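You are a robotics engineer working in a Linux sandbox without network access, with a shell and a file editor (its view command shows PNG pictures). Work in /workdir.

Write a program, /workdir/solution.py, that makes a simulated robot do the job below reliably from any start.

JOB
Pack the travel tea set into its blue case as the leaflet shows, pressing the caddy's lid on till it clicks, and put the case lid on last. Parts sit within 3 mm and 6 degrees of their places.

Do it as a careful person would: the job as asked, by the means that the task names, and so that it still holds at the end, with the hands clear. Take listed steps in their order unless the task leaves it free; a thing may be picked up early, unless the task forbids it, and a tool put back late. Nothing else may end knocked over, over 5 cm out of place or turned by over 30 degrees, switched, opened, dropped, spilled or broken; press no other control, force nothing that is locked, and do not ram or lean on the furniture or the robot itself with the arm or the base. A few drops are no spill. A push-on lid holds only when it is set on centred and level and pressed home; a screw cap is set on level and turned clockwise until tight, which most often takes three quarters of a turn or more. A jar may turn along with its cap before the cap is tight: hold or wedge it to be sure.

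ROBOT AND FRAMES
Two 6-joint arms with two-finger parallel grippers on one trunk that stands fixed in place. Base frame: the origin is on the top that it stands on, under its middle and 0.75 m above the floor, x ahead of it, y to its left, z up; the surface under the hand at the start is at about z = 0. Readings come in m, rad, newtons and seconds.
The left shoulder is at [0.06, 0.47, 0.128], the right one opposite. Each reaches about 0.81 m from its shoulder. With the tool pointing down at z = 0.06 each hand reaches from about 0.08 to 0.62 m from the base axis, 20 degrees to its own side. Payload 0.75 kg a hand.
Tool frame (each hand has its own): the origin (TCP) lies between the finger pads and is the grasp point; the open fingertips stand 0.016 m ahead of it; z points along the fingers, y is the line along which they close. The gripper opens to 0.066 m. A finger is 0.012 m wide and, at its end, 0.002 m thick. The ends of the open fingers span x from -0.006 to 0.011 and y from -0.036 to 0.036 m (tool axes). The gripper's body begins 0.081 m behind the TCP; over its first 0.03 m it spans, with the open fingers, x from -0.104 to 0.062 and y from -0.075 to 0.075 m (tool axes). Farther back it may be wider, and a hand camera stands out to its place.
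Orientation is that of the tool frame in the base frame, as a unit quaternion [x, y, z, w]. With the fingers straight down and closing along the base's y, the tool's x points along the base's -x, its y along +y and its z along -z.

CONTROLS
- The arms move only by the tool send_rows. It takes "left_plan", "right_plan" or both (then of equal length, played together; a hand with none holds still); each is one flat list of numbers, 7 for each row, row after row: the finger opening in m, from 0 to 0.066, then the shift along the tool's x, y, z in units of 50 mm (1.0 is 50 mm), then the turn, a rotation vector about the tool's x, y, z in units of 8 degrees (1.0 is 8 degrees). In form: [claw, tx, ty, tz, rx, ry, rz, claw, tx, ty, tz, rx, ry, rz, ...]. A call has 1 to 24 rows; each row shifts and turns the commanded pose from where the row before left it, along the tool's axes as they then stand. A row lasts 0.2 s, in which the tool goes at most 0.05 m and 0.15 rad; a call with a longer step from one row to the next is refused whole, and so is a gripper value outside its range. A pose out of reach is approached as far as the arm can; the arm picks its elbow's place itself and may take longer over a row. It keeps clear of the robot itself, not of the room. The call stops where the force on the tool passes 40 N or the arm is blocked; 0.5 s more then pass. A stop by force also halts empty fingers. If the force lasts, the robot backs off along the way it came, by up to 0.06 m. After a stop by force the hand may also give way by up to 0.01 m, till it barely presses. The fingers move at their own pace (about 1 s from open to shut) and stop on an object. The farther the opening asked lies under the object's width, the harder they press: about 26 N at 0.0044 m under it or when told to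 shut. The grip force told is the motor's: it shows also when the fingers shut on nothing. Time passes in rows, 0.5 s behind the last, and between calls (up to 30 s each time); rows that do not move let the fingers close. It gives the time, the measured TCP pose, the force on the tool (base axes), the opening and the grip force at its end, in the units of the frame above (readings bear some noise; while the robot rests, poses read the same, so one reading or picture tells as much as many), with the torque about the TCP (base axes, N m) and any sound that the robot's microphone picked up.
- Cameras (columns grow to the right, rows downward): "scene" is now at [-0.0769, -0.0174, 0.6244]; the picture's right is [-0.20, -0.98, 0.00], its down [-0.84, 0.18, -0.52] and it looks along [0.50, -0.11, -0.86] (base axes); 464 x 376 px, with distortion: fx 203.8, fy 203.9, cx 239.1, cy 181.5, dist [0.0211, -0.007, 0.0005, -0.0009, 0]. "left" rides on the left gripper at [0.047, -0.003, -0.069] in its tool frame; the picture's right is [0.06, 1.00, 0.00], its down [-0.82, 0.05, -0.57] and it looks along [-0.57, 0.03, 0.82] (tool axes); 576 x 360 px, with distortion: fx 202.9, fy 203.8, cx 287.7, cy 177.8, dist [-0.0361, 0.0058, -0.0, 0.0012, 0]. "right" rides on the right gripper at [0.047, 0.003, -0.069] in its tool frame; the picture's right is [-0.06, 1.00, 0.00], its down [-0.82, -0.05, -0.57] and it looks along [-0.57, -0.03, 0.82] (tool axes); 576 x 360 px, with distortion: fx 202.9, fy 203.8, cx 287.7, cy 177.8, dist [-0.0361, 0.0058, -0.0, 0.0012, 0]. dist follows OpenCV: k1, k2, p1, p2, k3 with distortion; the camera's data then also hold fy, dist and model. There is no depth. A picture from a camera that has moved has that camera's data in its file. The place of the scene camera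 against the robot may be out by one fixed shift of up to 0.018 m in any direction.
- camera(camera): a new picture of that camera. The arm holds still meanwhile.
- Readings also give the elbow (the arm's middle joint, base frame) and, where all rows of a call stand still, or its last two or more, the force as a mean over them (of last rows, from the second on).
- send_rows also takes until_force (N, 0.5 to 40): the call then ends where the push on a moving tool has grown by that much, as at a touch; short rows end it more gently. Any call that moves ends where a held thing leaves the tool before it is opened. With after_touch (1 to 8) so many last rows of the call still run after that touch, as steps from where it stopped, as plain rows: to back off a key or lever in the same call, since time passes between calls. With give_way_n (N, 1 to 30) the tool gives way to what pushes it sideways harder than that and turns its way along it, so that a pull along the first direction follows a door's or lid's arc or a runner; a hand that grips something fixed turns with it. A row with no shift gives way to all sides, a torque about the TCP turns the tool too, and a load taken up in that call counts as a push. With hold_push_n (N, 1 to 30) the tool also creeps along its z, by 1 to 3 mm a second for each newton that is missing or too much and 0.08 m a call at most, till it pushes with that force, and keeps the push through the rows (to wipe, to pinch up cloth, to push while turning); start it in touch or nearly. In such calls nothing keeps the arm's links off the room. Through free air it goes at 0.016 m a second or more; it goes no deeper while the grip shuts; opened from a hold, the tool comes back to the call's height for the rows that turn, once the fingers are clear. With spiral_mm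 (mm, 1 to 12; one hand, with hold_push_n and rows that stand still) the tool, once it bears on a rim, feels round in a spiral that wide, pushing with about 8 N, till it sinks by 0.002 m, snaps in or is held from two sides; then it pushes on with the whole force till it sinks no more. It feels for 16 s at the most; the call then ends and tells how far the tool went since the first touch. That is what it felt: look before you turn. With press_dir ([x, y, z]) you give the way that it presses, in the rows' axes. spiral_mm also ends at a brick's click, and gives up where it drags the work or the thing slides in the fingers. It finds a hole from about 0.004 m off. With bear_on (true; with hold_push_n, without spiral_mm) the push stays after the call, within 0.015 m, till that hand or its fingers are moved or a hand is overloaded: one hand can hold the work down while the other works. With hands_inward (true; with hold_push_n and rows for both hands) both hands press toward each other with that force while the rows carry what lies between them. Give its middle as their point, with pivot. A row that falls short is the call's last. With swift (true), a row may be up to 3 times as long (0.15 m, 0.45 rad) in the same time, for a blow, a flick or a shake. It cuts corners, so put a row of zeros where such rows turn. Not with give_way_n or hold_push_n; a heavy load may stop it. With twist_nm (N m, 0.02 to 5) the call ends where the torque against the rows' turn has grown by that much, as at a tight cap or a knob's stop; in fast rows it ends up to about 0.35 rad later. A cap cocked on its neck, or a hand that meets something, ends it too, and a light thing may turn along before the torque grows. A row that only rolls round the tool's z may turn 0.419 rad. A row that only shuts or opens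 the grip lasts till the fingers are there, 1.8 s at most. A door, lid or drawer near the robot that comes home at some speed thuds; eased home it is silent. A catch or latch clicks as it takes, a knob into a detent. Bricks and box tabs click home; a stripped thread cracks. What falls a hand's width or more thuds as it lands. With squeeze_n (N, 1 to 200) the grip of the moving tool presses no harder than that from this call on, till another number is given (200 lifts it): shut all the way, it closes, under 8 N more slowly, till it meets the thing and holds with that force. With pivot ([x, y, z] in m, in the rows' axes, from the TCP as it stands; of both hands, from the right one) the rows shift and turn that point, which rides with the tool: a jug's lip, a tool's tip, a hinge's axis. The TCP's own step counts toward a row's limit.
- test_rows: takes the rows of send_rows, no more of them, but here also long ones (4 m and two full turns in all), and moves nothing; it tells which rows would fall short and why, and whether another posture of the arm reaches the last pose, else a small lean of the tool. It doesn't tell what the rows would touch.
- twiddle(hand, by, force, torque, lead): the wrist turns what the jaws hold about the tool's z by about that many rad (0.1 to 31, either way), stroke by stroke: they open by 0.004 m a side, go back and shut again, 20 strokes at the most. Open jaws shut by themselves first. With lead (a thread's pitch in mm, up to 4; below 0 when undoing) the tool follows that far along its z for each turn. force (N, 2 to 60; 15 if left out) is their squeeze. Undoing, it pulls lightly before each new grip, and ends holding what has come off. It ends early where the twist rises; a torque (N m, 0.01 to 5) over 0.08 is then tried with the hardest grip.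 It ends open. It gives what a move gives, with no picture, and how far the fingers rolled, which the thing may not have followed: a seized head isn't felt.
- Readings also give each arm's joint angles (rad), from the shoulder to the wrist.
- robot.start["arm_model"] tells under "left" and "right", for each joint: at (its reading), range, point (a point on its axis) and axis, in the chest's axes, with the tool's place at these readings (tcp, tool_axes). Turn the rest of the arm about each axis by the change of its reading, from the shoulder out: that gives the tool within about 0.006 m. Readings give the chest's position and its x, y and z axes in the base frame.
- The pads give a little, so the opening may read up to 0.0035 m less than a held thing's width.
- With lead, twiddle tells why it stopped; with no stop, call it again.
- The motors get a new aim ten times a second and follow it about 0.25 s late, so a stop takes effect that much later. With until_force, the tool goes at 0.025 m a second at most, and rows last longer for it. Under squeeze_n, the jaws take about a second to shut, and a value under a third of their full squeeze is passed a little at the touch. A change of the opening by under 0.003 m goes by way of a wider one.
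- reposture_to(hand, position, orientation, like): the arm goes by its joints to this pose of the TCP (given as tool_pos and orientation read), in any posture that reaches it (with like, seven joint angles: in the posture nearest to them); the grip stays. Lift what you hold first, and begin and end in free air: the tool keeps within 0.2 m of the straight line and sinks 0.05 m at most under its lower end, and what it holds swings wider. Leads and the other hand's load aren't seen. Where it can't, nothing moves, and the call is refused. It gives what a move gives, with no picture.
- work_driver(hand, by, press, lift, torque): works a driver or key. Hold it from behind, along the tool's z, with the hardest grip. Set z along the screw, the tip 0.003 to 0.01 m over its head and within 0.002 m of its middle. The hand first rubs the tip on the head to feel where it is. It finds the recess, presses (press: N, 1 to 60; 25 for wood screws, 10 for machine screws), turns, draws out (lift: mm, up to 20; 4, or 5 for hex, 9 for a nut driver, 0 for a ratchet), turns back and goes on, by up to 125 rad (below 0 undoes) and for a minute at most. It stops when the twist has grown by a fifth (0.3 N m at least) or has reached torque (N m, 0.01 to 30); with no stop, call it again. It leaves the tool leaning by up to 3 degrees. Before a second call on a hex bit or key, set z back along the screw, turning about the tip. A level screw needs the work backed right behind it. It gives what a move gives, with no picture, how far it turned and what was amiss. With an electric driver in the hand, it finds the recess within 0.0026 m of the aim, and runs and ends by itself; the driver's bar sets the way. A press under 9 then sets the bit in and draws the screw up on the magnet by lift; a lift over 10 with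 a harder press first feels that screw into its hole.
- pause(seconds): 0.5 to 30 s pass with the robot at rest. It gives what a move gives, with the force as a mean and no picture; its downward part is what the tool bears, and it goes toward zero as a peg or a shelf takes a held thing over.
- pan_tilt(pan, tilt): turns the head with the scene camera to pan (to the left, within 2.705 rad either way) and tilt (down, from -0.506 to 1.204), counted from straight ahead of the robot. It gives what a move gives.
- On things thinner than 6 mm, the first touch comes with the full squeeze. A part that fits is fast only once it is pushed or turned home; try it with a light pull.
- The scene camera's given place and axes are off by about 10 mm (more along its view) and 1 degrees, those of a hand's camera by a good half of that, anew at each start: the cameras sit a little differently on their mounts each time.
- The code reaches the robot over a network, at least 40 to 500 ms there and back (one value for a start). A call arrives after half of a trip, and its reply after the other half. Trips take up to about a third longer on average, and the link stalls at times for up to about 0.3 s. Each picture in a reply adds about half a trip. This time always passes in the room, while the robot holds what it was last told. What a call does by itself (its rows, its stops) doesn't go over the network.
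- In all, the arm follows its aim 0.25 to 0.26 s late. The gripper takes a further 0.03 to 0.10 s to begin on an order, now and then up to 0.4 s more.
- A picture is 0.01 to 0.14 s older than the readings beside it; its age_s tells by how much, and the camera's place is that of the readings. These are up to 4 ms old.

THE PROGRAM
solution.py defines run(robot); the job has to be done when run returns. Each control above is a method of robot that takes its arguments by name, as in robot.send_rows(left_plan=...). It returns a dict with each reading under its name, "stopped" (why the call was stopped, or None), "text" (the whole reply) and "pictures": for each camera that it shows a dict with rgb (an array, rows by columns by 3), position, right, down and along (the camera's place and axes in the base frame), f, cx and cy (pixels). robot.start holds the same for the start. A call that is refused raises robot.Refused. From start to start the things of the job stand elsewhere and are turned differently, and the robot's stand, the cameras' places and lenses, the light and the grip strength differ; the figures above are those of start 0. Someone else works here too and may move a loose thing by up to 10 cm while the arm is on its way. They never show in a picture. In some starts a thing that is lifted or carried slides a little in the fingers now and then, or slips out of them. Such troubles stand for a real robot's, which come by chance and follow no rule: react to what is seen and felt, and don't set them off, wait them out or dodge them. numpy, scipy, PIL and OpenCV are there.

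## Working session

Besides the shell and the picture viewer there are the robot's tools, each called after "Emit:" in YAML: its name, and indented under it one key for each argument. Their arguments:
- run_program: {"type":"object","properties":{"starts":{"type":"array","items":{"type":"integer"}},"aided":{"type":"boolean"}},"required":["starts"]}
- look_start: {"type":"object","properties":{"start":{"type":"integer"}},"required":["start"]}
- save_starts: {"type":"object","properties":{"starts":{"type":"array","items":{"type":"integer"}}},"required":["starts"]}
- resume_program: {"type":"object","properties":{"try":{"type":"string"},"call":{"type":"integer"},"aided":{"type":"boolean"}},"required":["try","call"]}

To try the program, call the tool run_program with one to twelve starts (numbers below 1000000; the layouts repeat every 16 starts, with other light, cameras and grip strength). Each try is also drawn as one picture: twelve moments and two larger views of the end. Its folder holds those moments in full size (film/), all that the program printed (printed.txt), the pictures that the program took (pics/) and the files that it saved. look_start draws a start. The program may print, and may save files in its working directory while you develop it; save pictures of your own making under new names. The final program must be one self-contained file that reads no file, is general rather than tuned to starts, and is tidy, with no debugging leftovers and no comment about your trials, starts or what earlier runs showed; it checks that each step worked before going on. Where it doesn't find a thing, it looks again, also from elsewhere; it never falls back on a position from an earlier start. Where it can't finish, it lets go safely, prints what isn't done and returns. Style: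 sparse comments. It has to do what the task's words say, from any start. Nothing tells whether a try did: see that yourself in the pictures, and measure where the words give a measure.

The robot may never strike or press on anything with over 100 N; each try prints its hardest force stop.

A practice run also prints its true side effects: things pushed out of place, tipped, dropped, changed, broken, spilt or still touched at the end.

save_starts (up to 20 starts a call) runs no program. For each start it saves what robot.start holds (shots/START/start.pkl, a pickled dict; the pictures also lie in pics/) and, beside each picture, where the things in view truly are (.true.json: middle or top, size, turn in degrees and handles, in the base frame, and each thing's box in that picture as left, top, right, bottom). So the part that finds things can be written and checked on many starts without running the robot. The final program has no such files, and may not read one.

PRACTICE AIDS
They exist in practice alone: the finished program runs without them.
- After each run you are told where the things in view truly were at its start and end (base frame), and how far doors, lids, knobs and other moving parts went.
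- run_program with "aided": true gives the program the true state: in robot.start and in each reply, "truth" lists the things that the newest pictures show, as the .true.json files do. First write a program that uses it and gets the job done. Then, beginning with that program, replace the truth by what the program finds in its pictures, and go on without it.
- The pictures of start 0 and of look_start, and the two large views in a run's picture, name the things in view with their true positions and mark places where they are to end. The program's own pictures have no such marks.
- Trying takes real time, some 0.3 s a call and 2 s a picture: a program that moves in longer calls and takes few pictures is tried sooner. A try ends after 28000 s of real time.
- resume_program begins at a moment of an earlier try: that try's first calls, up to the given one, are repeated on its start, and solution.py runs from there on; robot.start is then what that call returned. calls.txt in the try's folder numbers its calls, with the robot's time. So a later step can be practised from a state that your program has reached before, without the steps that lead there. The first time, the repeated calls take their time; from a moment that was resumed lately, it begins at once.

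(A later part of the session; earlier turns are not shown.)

```bash
cd /workdir && ls && wc -l src/*.py
```

```text
pics
runs
shots
solution.py
src
start0
tools
v
  186 src/10_geom.py
  181 src/20_arm.py
  231 src/30_shapes.py
   86 src/40_vision.py
  156 src/45_search.py
   59 src/50_calib.py
  110 src/60_plan.py
  379 src/70_task.py
 1388 total
```

```bash
cd /workdir && cat src/00*.py src/10_geom.py src/20_arm.py
```

```text
"""Packs the travel tea set: teapot, strainer, teapot lid, four cups, caddy, caddy lid, case lid.

Each arm is calibrated against the case with its own camera. Parts are located by fitting their
known shapes to picture edges, measured again in the fingers, and checked once they are set down.
"""
from collections import namedtuple
from functools import cached_property
from itertools import permutations, product

import cv2
import numpy as np
from scipy.optimize import least_squares
from scipy.spatial.transform import Rotation

MM = 0.001
DEG = np.pi / 180
UP = np.array([0.0, 0.0, 1.0])
DOWN = np.diag([-1.0, 1.0, -1.0])
norm = np.linalg.norm


class Trouble(Exception):
    """A step did not work; it may be tried again."""


def rot(vector):
    return cv2.Rodrigues(np.asarray(vector, float))[0]


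def rotvec(matrix):
    return Rotation.from_matrix(matrix).as_rotvec()


def rot_y(a):
    c, s = np.cos(a), np.sin(a)
    return np.array([[c, 0, s], [0, 1, 0], [-s, 0, c]])


def rot_z(a):
    c, s = np.cos(a), np.sin(a)
    return np.array([[c, -s, 0], [s, c, 0], [0, 0, 1]])


def wrap(a, period=2 * np.pi):
    return (a + period / 2) % period - period / 2


def unit(v):
    return v / np.maximum(norm(v, axis=-1, keepdims=True), 1e-12)


def lean(axis):
    """Rotation vector that takes the vertical to this axis."""
    return unit(np.array([-axis[1], axis[0], 0.0])) * np.arccos(np.clip(axis[2], -1, 1))


class Pose:
    def __init__(self, p=(0, 0, 0), R=np.eye(3)):
        self.p, self.R = np.array(p, float), np.array(R, float)

    def __matmul__(self, other):
        return Pose(self.p + self.R @ other.p, self.R @ other.R)

    def __call__(self, points):
        return np.asarray(points) @ self.R.T + self.p

    def inv(self):
        return Pose(-self.R.T @ self.p, self.R.T)

    def shifted(self, by):
        return Pose(self.p + by, self.R)

    def raised(self, dz):
        return self.shifted(dz * UP)

    def nudged(self, x):
        return Pose(self.p + x[:3], rot(x[3:6]) @ self.R)

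    def minus(self, other):
        return np.r_[self.p - other.p, rotvec(self.R @ other.R.T)]

    @property
    def axis(self):
        return self.R[:, 2]

    @property
    def tilt(self):
        return np.arccos(np.clip(self.R[2, 2], -1, 1))

    @property
    def yaw(self):
        level = rot(-lean(self.axis)) @ self.R
        return np.arctan2(level[1, 0], level[0, 0])


def upright(x, y, z, yaw=0.0):
    return Pose((x, y, z), rot_z(yaw))


def tool_pose(p, yaw, pitch=0.0, roll=0.0):
    """Fingers down, the camera looking toward yaw; pitch swings the fingers that way."""
    return Pose(p, rot_z(yaw) @ rot([roll, 0, 0]) @ rot_y(-pitch) @ DOWN)


class View:
    """One picture of a hand camera, with the joint readings that it was taken at."""

    def __init__(self, picture, arm, q):
        self.rgb = np.asarray(picture["rgb"])
        self.f = np.array([picture["f"], picture.get("fy", picture["f"])])
        self.centre = np.array([picture["cx"], picture["cy"]])
        self.dist = np.array(picture.get("dist", np.zeros(5)), float)
        self.size = np.array(self.rgb.shape[1::-1])
        self.arm, self.q = arm, q
        self.place()
        self.hidden = arm.finger_mask(self)
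        self.light = cv2.GaussianBlur(((self.rgb.astype(np.float32) + 10) / 100) ** 2.2, (0, 0), 0.6)
        self.grain = 0.03 + 2.5 * np.median(steepness(self.light[:, :-1], self.light[:, 1:])[1][~self.hidden[:, 1:]])

    def place(self):
        self.tool = self.arm.true_tool(self.q)
        self.pose = self.tool @ self.arm.true_mount()

    @cached_property
    def tints(self):
        """Red and blue against green, in logarithms."""
        level = np.log(cv2.GaussianBlur(self.rgb.astype(np.float32), (0, 0), 0.7) + 6)
        return level[..., ::2] - level[..., 1:2]

    @cached_property
    def colours(self):
        """For each of the set's colours, how well each pixel matches it (0 to 1)."""
        red, blue = np.moveaxis(self.tints - self.arm.beige.astype(np.float32), -1, 0)
        green, glare = -red - blue / 2, ramp(self.rgb.min(2).astype(np.float32), 200, 240)
        maps = {"mint": ramp(green, 0.04, 0.13) * ramp(blue, -0.02, 0.06) * ramp(blue, 0.36, 0.27),
                "tea": ramp(green, 0.08, 0.16) * ramp(np.abs(blue + 0.02), 0.15, 0.08),
                "red": ramp(red + np.minimum(blue, 0) / 3, 0.12, 0.25),
                "gold": np.maximum(ramp(blue, -0.3, -0.5) * ramp(red, 0.5, 0.35), 0.7 * glare),
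                "steel": ramp(np.abs(blue - 0.22), 0.18, 0.1) * ramp(np.abs(green + 0.03), 0.13, 0.06),
                "blue": ramp(blue, 0.33, 0.42),
                "dark": ramp(blue, 0.2, 0.3),
                "tan": ramp(red, 0.03, 0.09) * ramp(np.abs(blue + 0.07), 0.16, 0.08),
                "paper": ramp(np.hypot(red + 0.07, blue - 0.22), 0.14, 0.07) * ramp(self.light[..., 1], 0.6, 1.0),
                "beige": ramp(np.hypot(red, blue), 0.16, 0.08)}
        return {**maps, **{"not " + colour: 1 - maps[colour] for colour in ("blue", "paper", "beige")}}

    @cached_property
    def edge_map(self):
        """Edge clarity times (cos, sin) of twice the normal's angle."""
        scale = 4 * (2 * self.light.mean(2, keepdims=True)) ** 0.75
        gx, gy = cv2.Sobel(self.light, -1, 1, 0) / scale, cv2.Sobel(self.light, -1, 0, 1) / scale
        xx, yy, xy = (gx * gx).sum(2), (gy * gy).sum(2), (gx * gy).sum(2)
        return cv2.GaussianBlur(np.dstack([xx - yy, 2 * xy]) / (xx + yy + np.float32(4 * self.grain) ** 2)[..., None], (0, 0), 0.8)

    def project(self, points):
        v = (points - self.pose.p) @ self.pose.R
        z = np.maximum(v[..., 2], 1e-3)
        x, y = v[..., 0] / z, v[..., 1] / z
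        r2 = np.minimum(x * x + y * y, 4.0)
        k1, k2, p1, p2, k3 = self.dist
        scale = 1 + r2 * (k1 + r2 * (k2 + r2 * k3))
        u = x * scale + 2 * p1 * x * y + p2 * (r2 + 2 * x * x)
        w = y * scale + p1 * (r2 + 2 * y * y) + 2 * p2 * x * y
        return np.stack([u, w], -1) * self.f + self.centre

    def shows(self, uv):
        inside = np.all((uv > 2) & (uv < self.size - 3), axis=-1)
        x, y = np.moveaxis(np.clip(uv, 0, self.size - 1).astype(int), -1, 0)
        return inside & ~self.hidden[y, x]


def ramp(x, zero, one):
    return np.clip((x - zero) / (one - zero), 0, 1)


def steepness(a, b):
    """The step in light between two samples, plain and weighed against their brightness."""
    step = norm(a - b, axis=-1)
    return step, step / (a + b).mean(-1) ** 0.75


def sample(image, uv):
    flat = np.clip(uv, -1e4, 1e4).astype(np.float32).reshape(-1, uv.shape[-2], 2)
    out = np.concatenate([cv2.remap(image, flat[i:i + 30000], None, cv2.INTER_LINEAR, borderMode=cv2.BORDER_REPLICATE)
                          for i in range(0, len(flat), 30000)])
    return out.reshape(uv.shape[:-1] + image.shape[2:])


# ---------------------------------------------------------------- arms

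FULL_OPEN = 0.066
TIP, PAD = 0.017, 0.0025  # the fingertips' middle along the tool's z and x
UPPER_ARM, FOREARM, HAND = np.array([0.06, 0.0, 0.3]), 0.3, 0.1996
REACH = 0.598
STICTION = np.array([3.2, 9.0, 6.0, 2.0, 1.0, 5.0]) * 1e-3
# joint offsets, camera shift and turn on the hand, shift and turn of the arm's foot
CALIBRATION_SPREAD = np.repeat([0.015, 0.04, 0.007, 0.012, 0.004, 0.01], 3)
# finger outline: height over the TCP, half width, thickness
FINGER = np.array([[-17, 5.5, 2], [-6, 9, 7], [5, 13, 12], [25, 20, 21], [50, 28, 27], [78, 22, 27]]) * MM


class Arm:
    def __init__(self, robot, name):
        self.robot, self.name = robot, name
        self.side = 1 if name == "right" else -1
        model = robot.start["arm_model"][name]
        self.shoulder = np.array(model["point"][1]) + robot.start["chest position"]
        self.limits = np.delete(model["range"], 2, axis=0)
        self.calibration = np.zeros(18)
        self.beige = np.array([0.04, -0.21])
        self.slack = np.zeros(6)
        self.take_in(robot.start)
        self.opening = FULL_OPEN if self.width > FULL_OPEN - 2 * MM else self.width
        self.mount = self.forward(self.q).inv() @ self.given_pose(robot.start["pictures"][name])

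    def forward(self, q):
        upper = rot_z(self.side * q[0]) @ rot_y(q[1])
        fore = upper @ rot_y(q[2])
        R = fore @ rot_z(self.side * q[3]) @ rot_y(q[4]) @ rot_z(self.side * q[5])
        return Pose(self.shoulder + upper @ UPPER_ARM + FOREARM * fore[:, 2] + HAND * R[:, 2], R)

    def inverse(self, pose):
        w = pose.p - HAND * pose.axis - self.shoulder
        upper, crank = norm(UPPER_ARM), np.arctan2(UPPER_ARM[0], UPPER_ARM[2])
        bend = np.arccos(np.clip((w @ w - upper ** 2 - FOREARM ** 2) / (2 * upper * FOREARM), -1, 1))
        azimuth = np.arctan2(w[1], w[0])
        rise = np.arctan2(np.hypot(*w[:2]), w[2]) - np.arctan2(FOREARM * np.sin(bend), upper + FOREARM * np.cos(bend))
        M = (rot_z(azimuth) @ rot_y(rise + bend)).T @ pose.R
        return np.array([self.side * azimuth, rise - crank, bend + crank, self.side * np.arctan2(M[1, 2], M[0, 2]),
                         np.arccos(np.clip(M[2, 2], -1, 1)), self.side * np.arctan2(M[2, 1], -M[2, 0])])

    def foot(self, c):
        R = rot(c[15:18])
        return Pose(self.shoulder - R @ self.shoulder + c[12:15], R)

    def true_tool(self, q, c=None):
        c = self.calibration if c is None else c
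        return self.foot(c) @ self.forward(q + c[:6])

    def true_mount(self, c=None):
        return self.mount.nudged((self.calibration if c is None else c)[6:12])

    def joints_for(self, pose):
        return self.inverse(self.foot(self.calibration).inv() @ pose) - self.calibration[:6]

    def stretch(self, pose):
        return norm(pose.p - HAND * pose.axis - self.shoulder)

    def reaches(self, pose, spare=0.0):
        if not 0.2 < self.stretch(pose) < REACH - spare:
            return False
        q = self.joints_for(pose)
        within = np.all((q > self.limits[:, 0] + 0.08 + 10 * spare) & (q < self.limits[:, 1] - 0.08 - 10 * spare))
        return bool(within and q[4] > 0.35 and abs(q[3]) < 1.5)

    def eased(self, pose):
        """The pose, leaned away from the shoulder as far as it takes to bring it into reach."""
        step = rot(DEG * unit(np.cross(-pose.axis, self.shoulder - pose.p)))
        for _ in range(45):
            if self.stretch(pose) < REACH:
                break
            pose = Pose(pose.p, step @ pose.R)
        return pose

    @property
    def pose(self):
        return self.true_tool(self.q)

    def take_in(self, reply):
        self.reply = reply
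        joints = np.delete(reply[self.name + "_joint angles"], 2)
        self.q = self.inverse(Pose(reply[self.name + "_tool_pos"], self.forward(joints).R))
        self.width = reply[self.name + "_grip_width"]
        self.force = np.array(reply.get(self.name + "_mean force", reply[self.name + "_force"]))

    @staticmethod
    def given_pose(picture):
        u, _, vt = np.linalg.svd(np.array([picture["right"], picture["down"], picture["along"]], float).T)
        return Pose(picture["position"], u @ vt)

    def look(self):
        picture = self.robot.camera(camera=self.name)["pictures"][self.name]
        return self.view_of(picture)

    def view_of(self, picture):
        view = View(picture, self, self.inverse(self.given_pose(picture) @ self.mount.inv()))
        DBG.view(view, picture) #dbg
        return view

    def finger_mask(self, view):
        mask = np.zeros(view.rgb.shape[:2], np.uint8)
        for side in (-1, 1):
            rings = [[(x, side * (self.width / 2 + y), -h) for x in (PAD - w, PAD + w) for y in (0, t)] for h, w, t in FINGER[:5]]
            uv = view.project(view.tool(np.array(rings)))
            for a, b in zip(uv[:-1], uv[1:]):
                cv2.fillConvexPoly(mask, cv2.convexHull(np.clip(np.r_[a, b], -3000, 3000).astype(np.int32)), 1)
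        return cv2.dilate(mask, np.ones((9, 9), np.uint8)) > 0

    def send(self, rows, **options):
        try:
            reply = self.robot.send_rows(**{self.name + "_plan": [float(v) for row in rows for v in row]}, **options)
        except self.robot.Refused as refusal:
            raise Trouble(f"the {self.name} arm refused a move: {refusal}")
        self.take_in(reply)
        DBG.sent(self, rows, options) #dbg
        return reply

    def hold_still(self, rows, **options):
        return self.send([[self.opening, 0, 0, 0, 0, 0, 0]] * rows, **options)

    def set_opening(self, opening, **options):
        self.opening = float(np.clip(opening, 0, FULL_OPEN))
        return self.hold_still(2, **options)

    def line(self, start, end, step):
        """Poses on a straight line; the wrist rolls the way that its limits allow."""
        def split(pose):
            tilt = lean(-pose.axis)
            level = rot(-tilt) @ pose.R @ DOWN
            w = pose.p - HAND * pose.axis - self.shoulder
            azimuth = np.arctan2(w[1], w[0])
            return np.r_[pose.p, tilt, azimuth + wrap(np.arctan2(level[1, 0], level[0, 0]) - azimuth)]
        a, b = split(start), split(end)
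        count = int(max(norm(b[:3] - a[:3]) / step, norm(b[3:] - a[3:]) / 0.12)) + 1
        return [Pose(s[:3], rot(s[3:6]) @ rot_z(s[6]) @ DOWN) for s in np.linspace(a, b, count + 1)[1:]]

    def move(self, *targets, step=0.035, **options):
        """Follows straight lines, leading each joint by its stiction. Tells whether the move ran to its end."""
        path = [self.pose]
        for target in targets:
            path += self.line(path[-1], target, step)
        path = [self.eased(pose) for pose in path[1:]]
        if not self.reaches(path[-1], -3 * MM):
            raise Trouble(f"the {self.name} arm can't reach {path[-1].p.round(3)}")
        joints = [self.joints_for(pose) for pose in path]
        for first in range(0, len(joints), 20):
            if not self.follow(joints[first:first + 20], options):
                return False
        return True

    def follow(self, joints, options):
        rows, slack, anchor, last = [], self.slack, self.q, self.forward(self.q)
        for q in joints:
            moved = np.abs(q - anchor) > 0.5e-3
            slack, anchor = np.where(moved, np.sign(q - anchor) * STICTION, slack), np.where(moved, q, anchor)
            aim = self.forward(q + slack - self.slack)
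            step = last.inv() @ aim
            parts = int(max(norm(step.p) / 0.049, norm(rotvec(step.R)) / 0.148)) + 1
            rows += [[self.opening, *(step.p / 0.05 / parts), *(rotvec(step.R) / (8 * DEG) / parts)]] * parts
            last = aim
        for first in range(0, len(rows), 24):
            reply = self.send(rows[first:first + 24], **options)
            if reply["stopped"] or "short by" in reply["text"]:
                self.slack = np.zeros(6)
                return False
        DBG.calls[-1].update(goal=joints[-1], lead=slack - self.slack, slack0=self.slack) #dbg
        self.slack = np.clip(slack + joints[-1] - self.q, -STICTION, STICTION)
        return True

    def settle(self, target, tolerance=1.0 * MM, tries=4):
        for _ in range(tries):
            error = self.pose.minus(target)
            if norm(error[:2]) < tolerance and abs(error[2]) < 2 * tolerance and norm(error[3:]) < 0.7 * DEG:
                return True
            if not self.move(target):
                return False
        return Falsecat: 'src/00*.py': No such file or directory
```

```bash
cd /workdir && cat src/30_shapes.py src/40_vision.py
```

```text
# ---------------------------------------------------------------- shapes

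ANGLES = np.arange(40) * 2 * np.pi / 40
RING = np.stack([np.cos(ANGLES), np.sin(ANGLES), 0 * ANGLES], -1)
AROUND = np.cross(UP, RING)


def circle(r, z, x=0.0, y=0.0):
    return np.c_[RING * r + [x, y, z], AROUND]


def segment(a, b, spacing=4 * MM):
    a, b = np.asarray(a, float), np.asarray(b, float)
    count = int(norm(b - a) / spacing + 0.77) or 1
    return np.c_[a + (np.arange(count)[:, None] + 0.5) / count * (b - a), np.tile(unit(b - a), (count, 1))]


def rectangle(half, z, spacing=8 * MM):
    corners = [(sx * half[0], sy * half[1], z) for sx, sy in ((1, 1), (-1, 1), (-1, -1), (1, -1), (1, 1))]
    return np.vstack([segment(a, b, spacing) for a, b in zip(corners, corners[1:])])


def rod_edges(a, b, radius, eye):
    side = radius * unit(np.cross(b - a, eye - a))
    return np.vstack([segment(a + s, b + s, 3 * MM) for s in (side, -side)])


def rod_distance(points, a, b, radius):
    along = np.clip((points - a) @ (b - a) / norm(b - a) ** 2, 0, 1)
    return norm(points - a - along[..., None] * (b - a), axis=-1) - radius


def box_distance(points, half, bottom, top):
    d = np.abs(points - [0, 0, (top + bottom) / 2]) - [half[0], half[1], (top - bottom) / 2]
    return norm(np.maximum(d, 0), axis=-1) + np.minimum(d.max(-1), 0)


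class Round:
    """A turned part; its origin is the middle of its base. Measures are (radius, height) in mm."""

    def __init__(self, name, section, rings, paint):
        self.name = name
        self.section = np.array(section, float) * MM
        self.radius, self.height = self.section.max(0)
        self.middle = UP * self.height / 2
        self.bound = np.hypot(self.radius, self.height / 2)
        self.rings = np.vstack([circle(r * MM, z * MM) for r, z in rings])
        self.top = self.rings[:len(RING), :3]
        self.paint = [(colour, np.vstack([circle(r * MM, z * MM)[::3, :3] for r, z in at])) for colour, at in paint]
        self.hull = np.vstack([circle(r, z)[::2, :3] for r, z in self.section if r > 0])
        r, z = np.meshgrid(np.arange(0, 70, 0.25), np.arange(-40, 110, 0.25), indexing="ij")
        body = np.zeros(r.shape, np.uint8)
        cv2.fillPoly(body, [np.round((np.array(section)[:, ::-1] + [40, 0]) * 4).astype(np.int32)], 1)
        self.table = (cv2.distanceTransform(1 - body, cv2.DIST_L2, 5) - cv2.distanceTransform(body, cv2.DIST_L2, 5)) * MM / 4

    def edges(self, eye):
        out = [self.rings]
        for (r0, z0), (r1, z1) in zip(self.section, self.section[1:]):
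            if z1 - z0 > 4 * MM:
                cosine = (r0 + (r1 - r0) / (z1 - z0) * (eye[2] - z0)) / max(np.hypot(*eye[:2]), 1e-6)
                for sign in (-1, 1) if abs(cosine) < 0.95 else ():
                    way = rot_z(np.arctan2(eye[1], eye[0]) + sign * np.arccos(cosine))[:, 0]
                    out.append(segment(r0 * way + z0 * UP, r1 * way + z1 * UP))
        return np.vstack(out)

    def distance(self, points):
        i = np.hypot(points[..., 0], points[..., 1]) * 4000
        j = points[..., 2] * 4000 + 160
        ic, jc = np.minimum(i, 279), np.clip(j, 0, 599)
        return self.table[(ic + 0.5).astype(int), (jc + 0.5).astype(int)] + np.hypot(i - ic, j - jc) / 4000


class Teapot(Round):
    """The spout points along x."""
    SPOUT = np.array([28.0, 0, 34]) * MM, np.array([38.5, 0, 54]) * MM, 3.5 * MM

    def __init__(self, *args):
        super().__init__(*args)
        self.bound += 12 * MM
        self.hull = np.vstack([self.hull, self.SPOUT[1] + 3.5 * MM * RING[::5]])

    def spout_edges(self, eye):
        root, tip, radius = self.SPOUT
        mouth = circle(radius, 0)[::3].reshape(-1, 2, 3) @ rot(lean(unit(tip - root))).T + [tip, 0 * tip]
        return np.vstack([rod_edges(root, tip, radius, eye), mouth.reshape(-1, 6)])

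    def edges(self, eye):
        return np.vstack([super().edges(eye), self.spout_edges(eye)])

    def distance(self, points):
        return np.minimum(super().distance(points), rod_distance(points, *self.SPOUT))


class Case:
    """The origin is the middle of the insert's top; y runs along the case."""
    name = "case"
    POCKETS = np.array([[31.2, 66.3, 29.7], [35.1, -70.1, 23.7], [36.1, -4.9, 22.2],
                        [-37.1, 66.3, 22.2], [-37.1, -2.9, 22.2], [-37.1, -70.1, 22.2]]) * MM
    INSERT, BASE = np.array([69.4, 103.6]) * MM, np.array([74, 108]) * MM
    FLOOR, LEDGE, BOTTOM = -19 * MM, -11 * MM, -28 * MM
    middle, bound = np.zeros(3), 0.135

    def __init__(self):
        rims = [circle(r, z, x, y) for x, y, r in self.POCKETS for z in (0, self.FLOOR)]
        self.lines = np.vstack(rims + [rectangle(self.INSERT, 0), rectangle(self.INSERT, self.LEDGE), rectangle(self.BASE, self.BOTTOM)])
        self.hull = np.vstack([rectangle(self.BASE, self.BOTTOM), rectangle(self.INSERT, 0)])[:, :3]
        grid = np.array([(x, y, 0) for x in np.linspace(-0.063, 0.063, 9) for y in np.linspace(-0.097, 0.097, 13)])
        self.paint = [("dark", np.vstack([circle(r / 2, self.FLOOR, x, y)[::4, :3] for x, y, r in self.POCKETS])),
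                      ("beige", grid[self.distance(grid - [0, 0, 5 * MM]) < -4 * MM])]

    def edges(self, eye):
        return self.lines

    def distance(self, points):
        d = np.minimum(box_distance(points, self.INSERT, self.BOTTOM, 0), box_distance(points, self.BASE, self.BOTTOM, self.LEDGE))
        for x, y, r in self.POCKETS:
            d = np.maximum(d, np.minimum(r - np.hypot(points[..., 0] - x, points[..., 1] - y), points[..., 2] - self.FLOOR))
        return d


class CaseLid:
    """The origin is the middle of its open underside; the handle runs along y."""
    name = "case lid"
    HALF, TOP, BAR_HEIGHT, BAR_HALF, BAR_RADIUS = Case.BASE, 86 * MM, 113 * MM, 38 * MM, 6 * MM
    middle, bound, height = UP * 0.055, 0.145, 0.119

    def __init__(self):
        posts = [segment((x, y, 0), (x, y, self.TOP), 8 * MM) for x in (-self.HALF[0], self.HALF[0]) for y in (-self.HALF[1], self.HALF[1])]
        self.lines = np.vstack([rectangle(self.HALF, 0), rectangle(self.HALF, self.TOP)] + posts)
        self.bar = np.array([0, -self.BAR_HALF, self.BAR_HEIGHT]), np.array([0, self.BAR_HALF, self.BAR_HEIGHT]), self.BAR_RADIUS
        self.hull = self.lines[:, :3]
        self.paint = [("blue", np.vstack([rectangle(self.HALF * s, z, 0.03)[:, :3] for s, z in ((0.85, self.TOP), (0.55, self.TOP), (1, 0.045))])),
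                      ("not blue", rectangle(self.HALF + 0.015, 0, 0.03)[:, :3]),
                      ("tan", segment(*self.bar[:2])[:, :3] + self.BAR_RADIUS * UP)]

    def edges(self, eye):
        return np.vstack([self.lines, rod_edges(*self.bar, eye)])

    def distance(self, points):
        return np.minimum(box_distance(points, self.HALF, 0, self.TOP), rod_distance(points, *self.bar))


class Slab:
    """A flat board; the origin is the middle of its face."""
    middle = np.zeros(3)

    def __init__(self, name, half, thickness, colour):
        self.name, self.half, self.thickness = name, np.array(half), thickness
        self.bound = norm(half)
        self.lines = rectangle(self.half, 0, 0.012)
        self.hull = self.lines[:, :3]
        self.paint = [(colour, rectangle(self.half - 0.008, 0, 0.04)[:, :3]),
                      ("not " + colour, rectangle(self.half + 0.012, 0, 0.04)[:, :3])]

    def edges(self, eye):
        return self.lines

    def distance(self, points):
        return box_distance(points, self.half, -self.thickness, 0)


class Post:
    """A part of the robot's own body."""

    def __init__(self, a, b, radius):
        self.rod = np.array(a, float), np.array(b, float), radius
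        self.middle, self.bound = (self.rod[0] + b) / 2, norm(self.rod[0] - b) / 2 + radius

    def distance(self, points):
        return rod_distance(points, *self.rod)


class Group:
    """The case with what is packed in it; the members' poses are in the case's frame."""
    name, middle, bound, hull = "case", np.zeros(3), 0.15, Case().hull

    def __init__(self, members):
        self.members = members
        self.paint = [(colour, m.pose(spots)) for m in members for colour, spots in m.shape.paint]

    def edges(self, eye):
        parts = [(m.pose, m.shape.edges(m.pose.inv()(eye))) for m in self.members]
        return np.vstack([np.c_[pose(e[:, :3]), e[:, 3:] @ pose.R.T] for pose, e in parts])

    def distance(self, points):
        return np.min([m.distance(points) for m in self.members], 0)


CUP = Round("cup", [(0, 0), (18, 0), (19.8, 2.5), (22.5, 40), (19.4, 40), (16.5, 4), (0, 4)],
            [(22.5, 40), (19.4, 40), (19.8, 2.3)], [("mint", [(20.9, 40), (22, 33)])])
TEAPOT = Teapot("teapot", [(0, 0), (26, 0), (28.4, 5), (28.5, 40), (26, 56), (22.7, 56), (22.5, 3.6), (0, 3.6)],
                [(26, 56), (22.7, 56), (27.8, 3.5)], [("mint", [(24.3, 56), (27.2, 48)])])
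STRAINER = Round("strainer", [(0, 0), (21, 0), (21, 36), (25.5, 36), (25.5, 47), (23.2, 47), (23.2, 37), (20, 37), (20, 2), (0, 2)],
                 [(25.5, 47), (23.2, 47), (25.5, 36), (21, 0)], [("steel", [(24.3, 47), (21.5, 37), (20, 25), (10, 2)])])
TEAPOT_LID = Round("teapot lid", [(0, 0), (21.5, 0), (21.5, 7), (26, 7), (26, 9.5), (7, 12.5), (7.8, 25), (5.8, 27), (0, 27)],
                   [(26, 9.5), (7.8, 25), (5.8, 26.8)], [("mint", [(22, 10.2), (14, 11.4), (3, 27)])])
CADDY = Round("caddy", [(0, 0), (22.5, 0), (22.5, 50.5), (20.7, 50.5), (20.7, 62), (0, 62)],
              [(20.3, 61.8), (22.5, 50.5), (22.5, 0)], [("red", [(22.5, 8), (22.5, 25), (22.5, 45)]), ("tea", [(8, 62), (15, 62)])])
CADDY_LID = Round("caddy lid", [(0, 0), (23, 0), (23, 14), (22, 15), (0, 15)],
                  [(22.6, 14.6), (23, 0)], [("gold", [(8, 15), (17, 15), (23, 8)])])
CASE, CASE_LID = Case(), CaseLid()
BOARD = Slab("board", (0.145, 0.32), 0.009, "beige")
LEAFLET = Slab("leaflet", (0.153, 0.21), 0.02, "paper")


class Thing:
    def __init__(self, shape, pose, score=0.0):
        self.shape, self.pose, self.score = shape, pose, score
        self.support, self.covariance = 0.0, None

    def at(self, pose):
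        return Thing(self.shape, pose, self.score)

    @property
    def middle(self):
        return self.pose(self.shape.middle)

    @property
    def hull(self):
        return self.pose(self.shape.hull)

    def distance(self, points):
        return self.shape.distance((points - self.pose.p) @ self.pose.R)


def pieces(things):
    """The things, with groups taken apart."""
    return [piece for t in things
            for piece in ([m.at(t.pose @ m.pose) for m in t.shape.members] if isinstance(t.shape, Group) else [t])]


# ---------------------------------------------------------------- vision

BOARD_TOP = 0.009
SURE = 0.25
RESTING = (0.01, 0.01, 0.004, 0.2, 0.2, 0.2)
SIGHT_STEPS = np.r_[np.arange(1.5, 30, 1.5), np.arange(30, 200, 2.5)] * MM


def in_sight(points, view, things):
    """Which points the picture shows, with the fingers and these things in the way."""
    seen = view.shows(view.project(points))
    rays = unit(view.pose.p - points)
    for thing in pieces(things):
        offset = thing.middle - points
        along = (offset * rays).sum(1)
        bound = thing.shape.bound
        near = np.flatnonzero(seen & (along > -bound) & ((offset ** 2).sum(1) - along ** 2 < bound ** 2))
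        if len(near):
            steps = np.maximum(along[near] - bound, 0)[:, None] + SIGHT_STEPS[SIGHT_STEPS < 2 * bound]
            seen[near] = thing.distance(points[near, None] + steps[..., None] * rays[near, None]).min(1) > -0.7 * MM
    return seen


def outline(thing, view, others, lines=None):
    """The thing's visible edge points, their pixels and the edges' normals in the picture."""
    edges = (lines or thing.shape.edges)(thing.pose.inv()(view.pose.p))
    points, tangents = thing.pose(edges[:, :3]), edges[:, 3:] @ thing.pose.R.T
    seen = in_sight(points, view, [thing, *others])
    points, tangents = points[seen], tangents[seen]
    uv = view.project(points)
    along = unit(view.project(points + 1e-4 * tangents) - uv)
    return points, uv, np.stack([-along[:, 1], along[:, 0]], -1)


def doubled(n):
    return np.stack([n[..., 0] ** 2 - n[..., 1] ** 2, 2 * n[..., 0] * n[..., 1]], -1)


def edge_offsets(view, uv, normals, reach):
    """How far along each normal the nearest clear edge lies, and how clear it is (0 to 1)."""
    s = np.arange(-reach - 1.5, reach + 1.6, 0.5)
    profile = sample(view.light, uv[:, None] + normals[:, None] * s[:, None])
    (slope, contrast), s = steepness(profile[:, 2:], profile[:, :-2]), s[1:-1]
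    clarity = contrast ** 2 / (contrast ** 2 + view.grain ** 2)
    peaks = (slope[:, 1:-1] >= slope[:, 2:]) & (slope[:, 1:-1] >= slope[:, :-2])
    merit = peaks * (clarity * contrast ** 0.3 * np.exp(-(s / reach) ** 2))[:, 1:-1]
    i, k = np.arange(len(uv)), merit.argmax(1) + 1
    a, b, c = slope[i, k - 1], slope[i, k], slope[i, k + 1]
    offsets = s[k] + np.clip(0.25 * (a - c) / np.minimum(a - 2 * b + c, -1e-9), -0.25, 0.25)
    facing = (sample(view.edge_map, uv + normals * offsets[:, None]) * doubled(normals)).sum(1)
    return offsets, clarity[i, k] * peaks[i, k - 1] * ramp(facing / (0.01 + clarity[i, k]), 0.0, 0.4)


def fit(thing, views, others=(), spread=(0.02, 0.02, 0.02, 0.4, 0.4, 0.4), reaches=(6, 4, 3, 2, 1.5, 1.5), play=0.6):
    """Draws the shape onto the edges in the views. Each view may be off by about play pixels."""
    start, middle = thing.pose, thing.middle
    prior = np.diag(np.r_[1 / np.array(spread, float) ** 2, np.full(2 * len(views), 1 / play ** 2)])
    x = np.zeros(len(prior))
    for reach in reaches:
        J, offsets, weights = [], [], []
        for k, view in enumerate(views):
            points, uv, normals = outline(thing, view, others)
            if len(points):
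                gain = np.stack([((view.project(points + 1e-5 * e) - uv) * normals).sum(1) / 1e-5 for e in np.eye(3)], -1)
                offset, clarity = edge_offsets(view, uv + x[6 + 2 * k:8 + 2 * k], normals, reach)
                rows = np.zeros((len(points), len(x)))
                rows[:, :3], rows[:, 3:6], rows[:, 6 + 2 * k:8 + 2 * k] = gain, np.cross(points - thing.middle, gain), normals
                J.append(rows), offsets.append(offset), weights.append(clarity)
        if not J:
            return Thing(thing.shape, start)
        J, offsets, weights = np.vstack(J), np.concatenate(offsets), np.concatenate(weights)
        step = np.zeros(len(x))
        for _ in range(4):
            misfit = offsets - J @ step
            robust = weights / (1 + (misfit / (0.25 * reach + 0.1)) ** 2) / (0.5 + 0.25 * reach) ** 2
            information = J.T * robust @ J
            step = np.linalg.solve(information + prior, J.T * robust @ offsets - prior @ x)
        x += step
        R = rot(x[3:6]) @ start.R
        thing = thing.at(Pose(middle + x[:3] - R @ thing.shape.middle, R))
    thing.support = weights @ np.exp(-((offsets - J @ step) / 0.6) ** 2)
    thing.score = thing.support / (len(weights) + 10)
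    thing.covariance = np.linalg.inv(information + prior)[:6, :6]
    return thing
```

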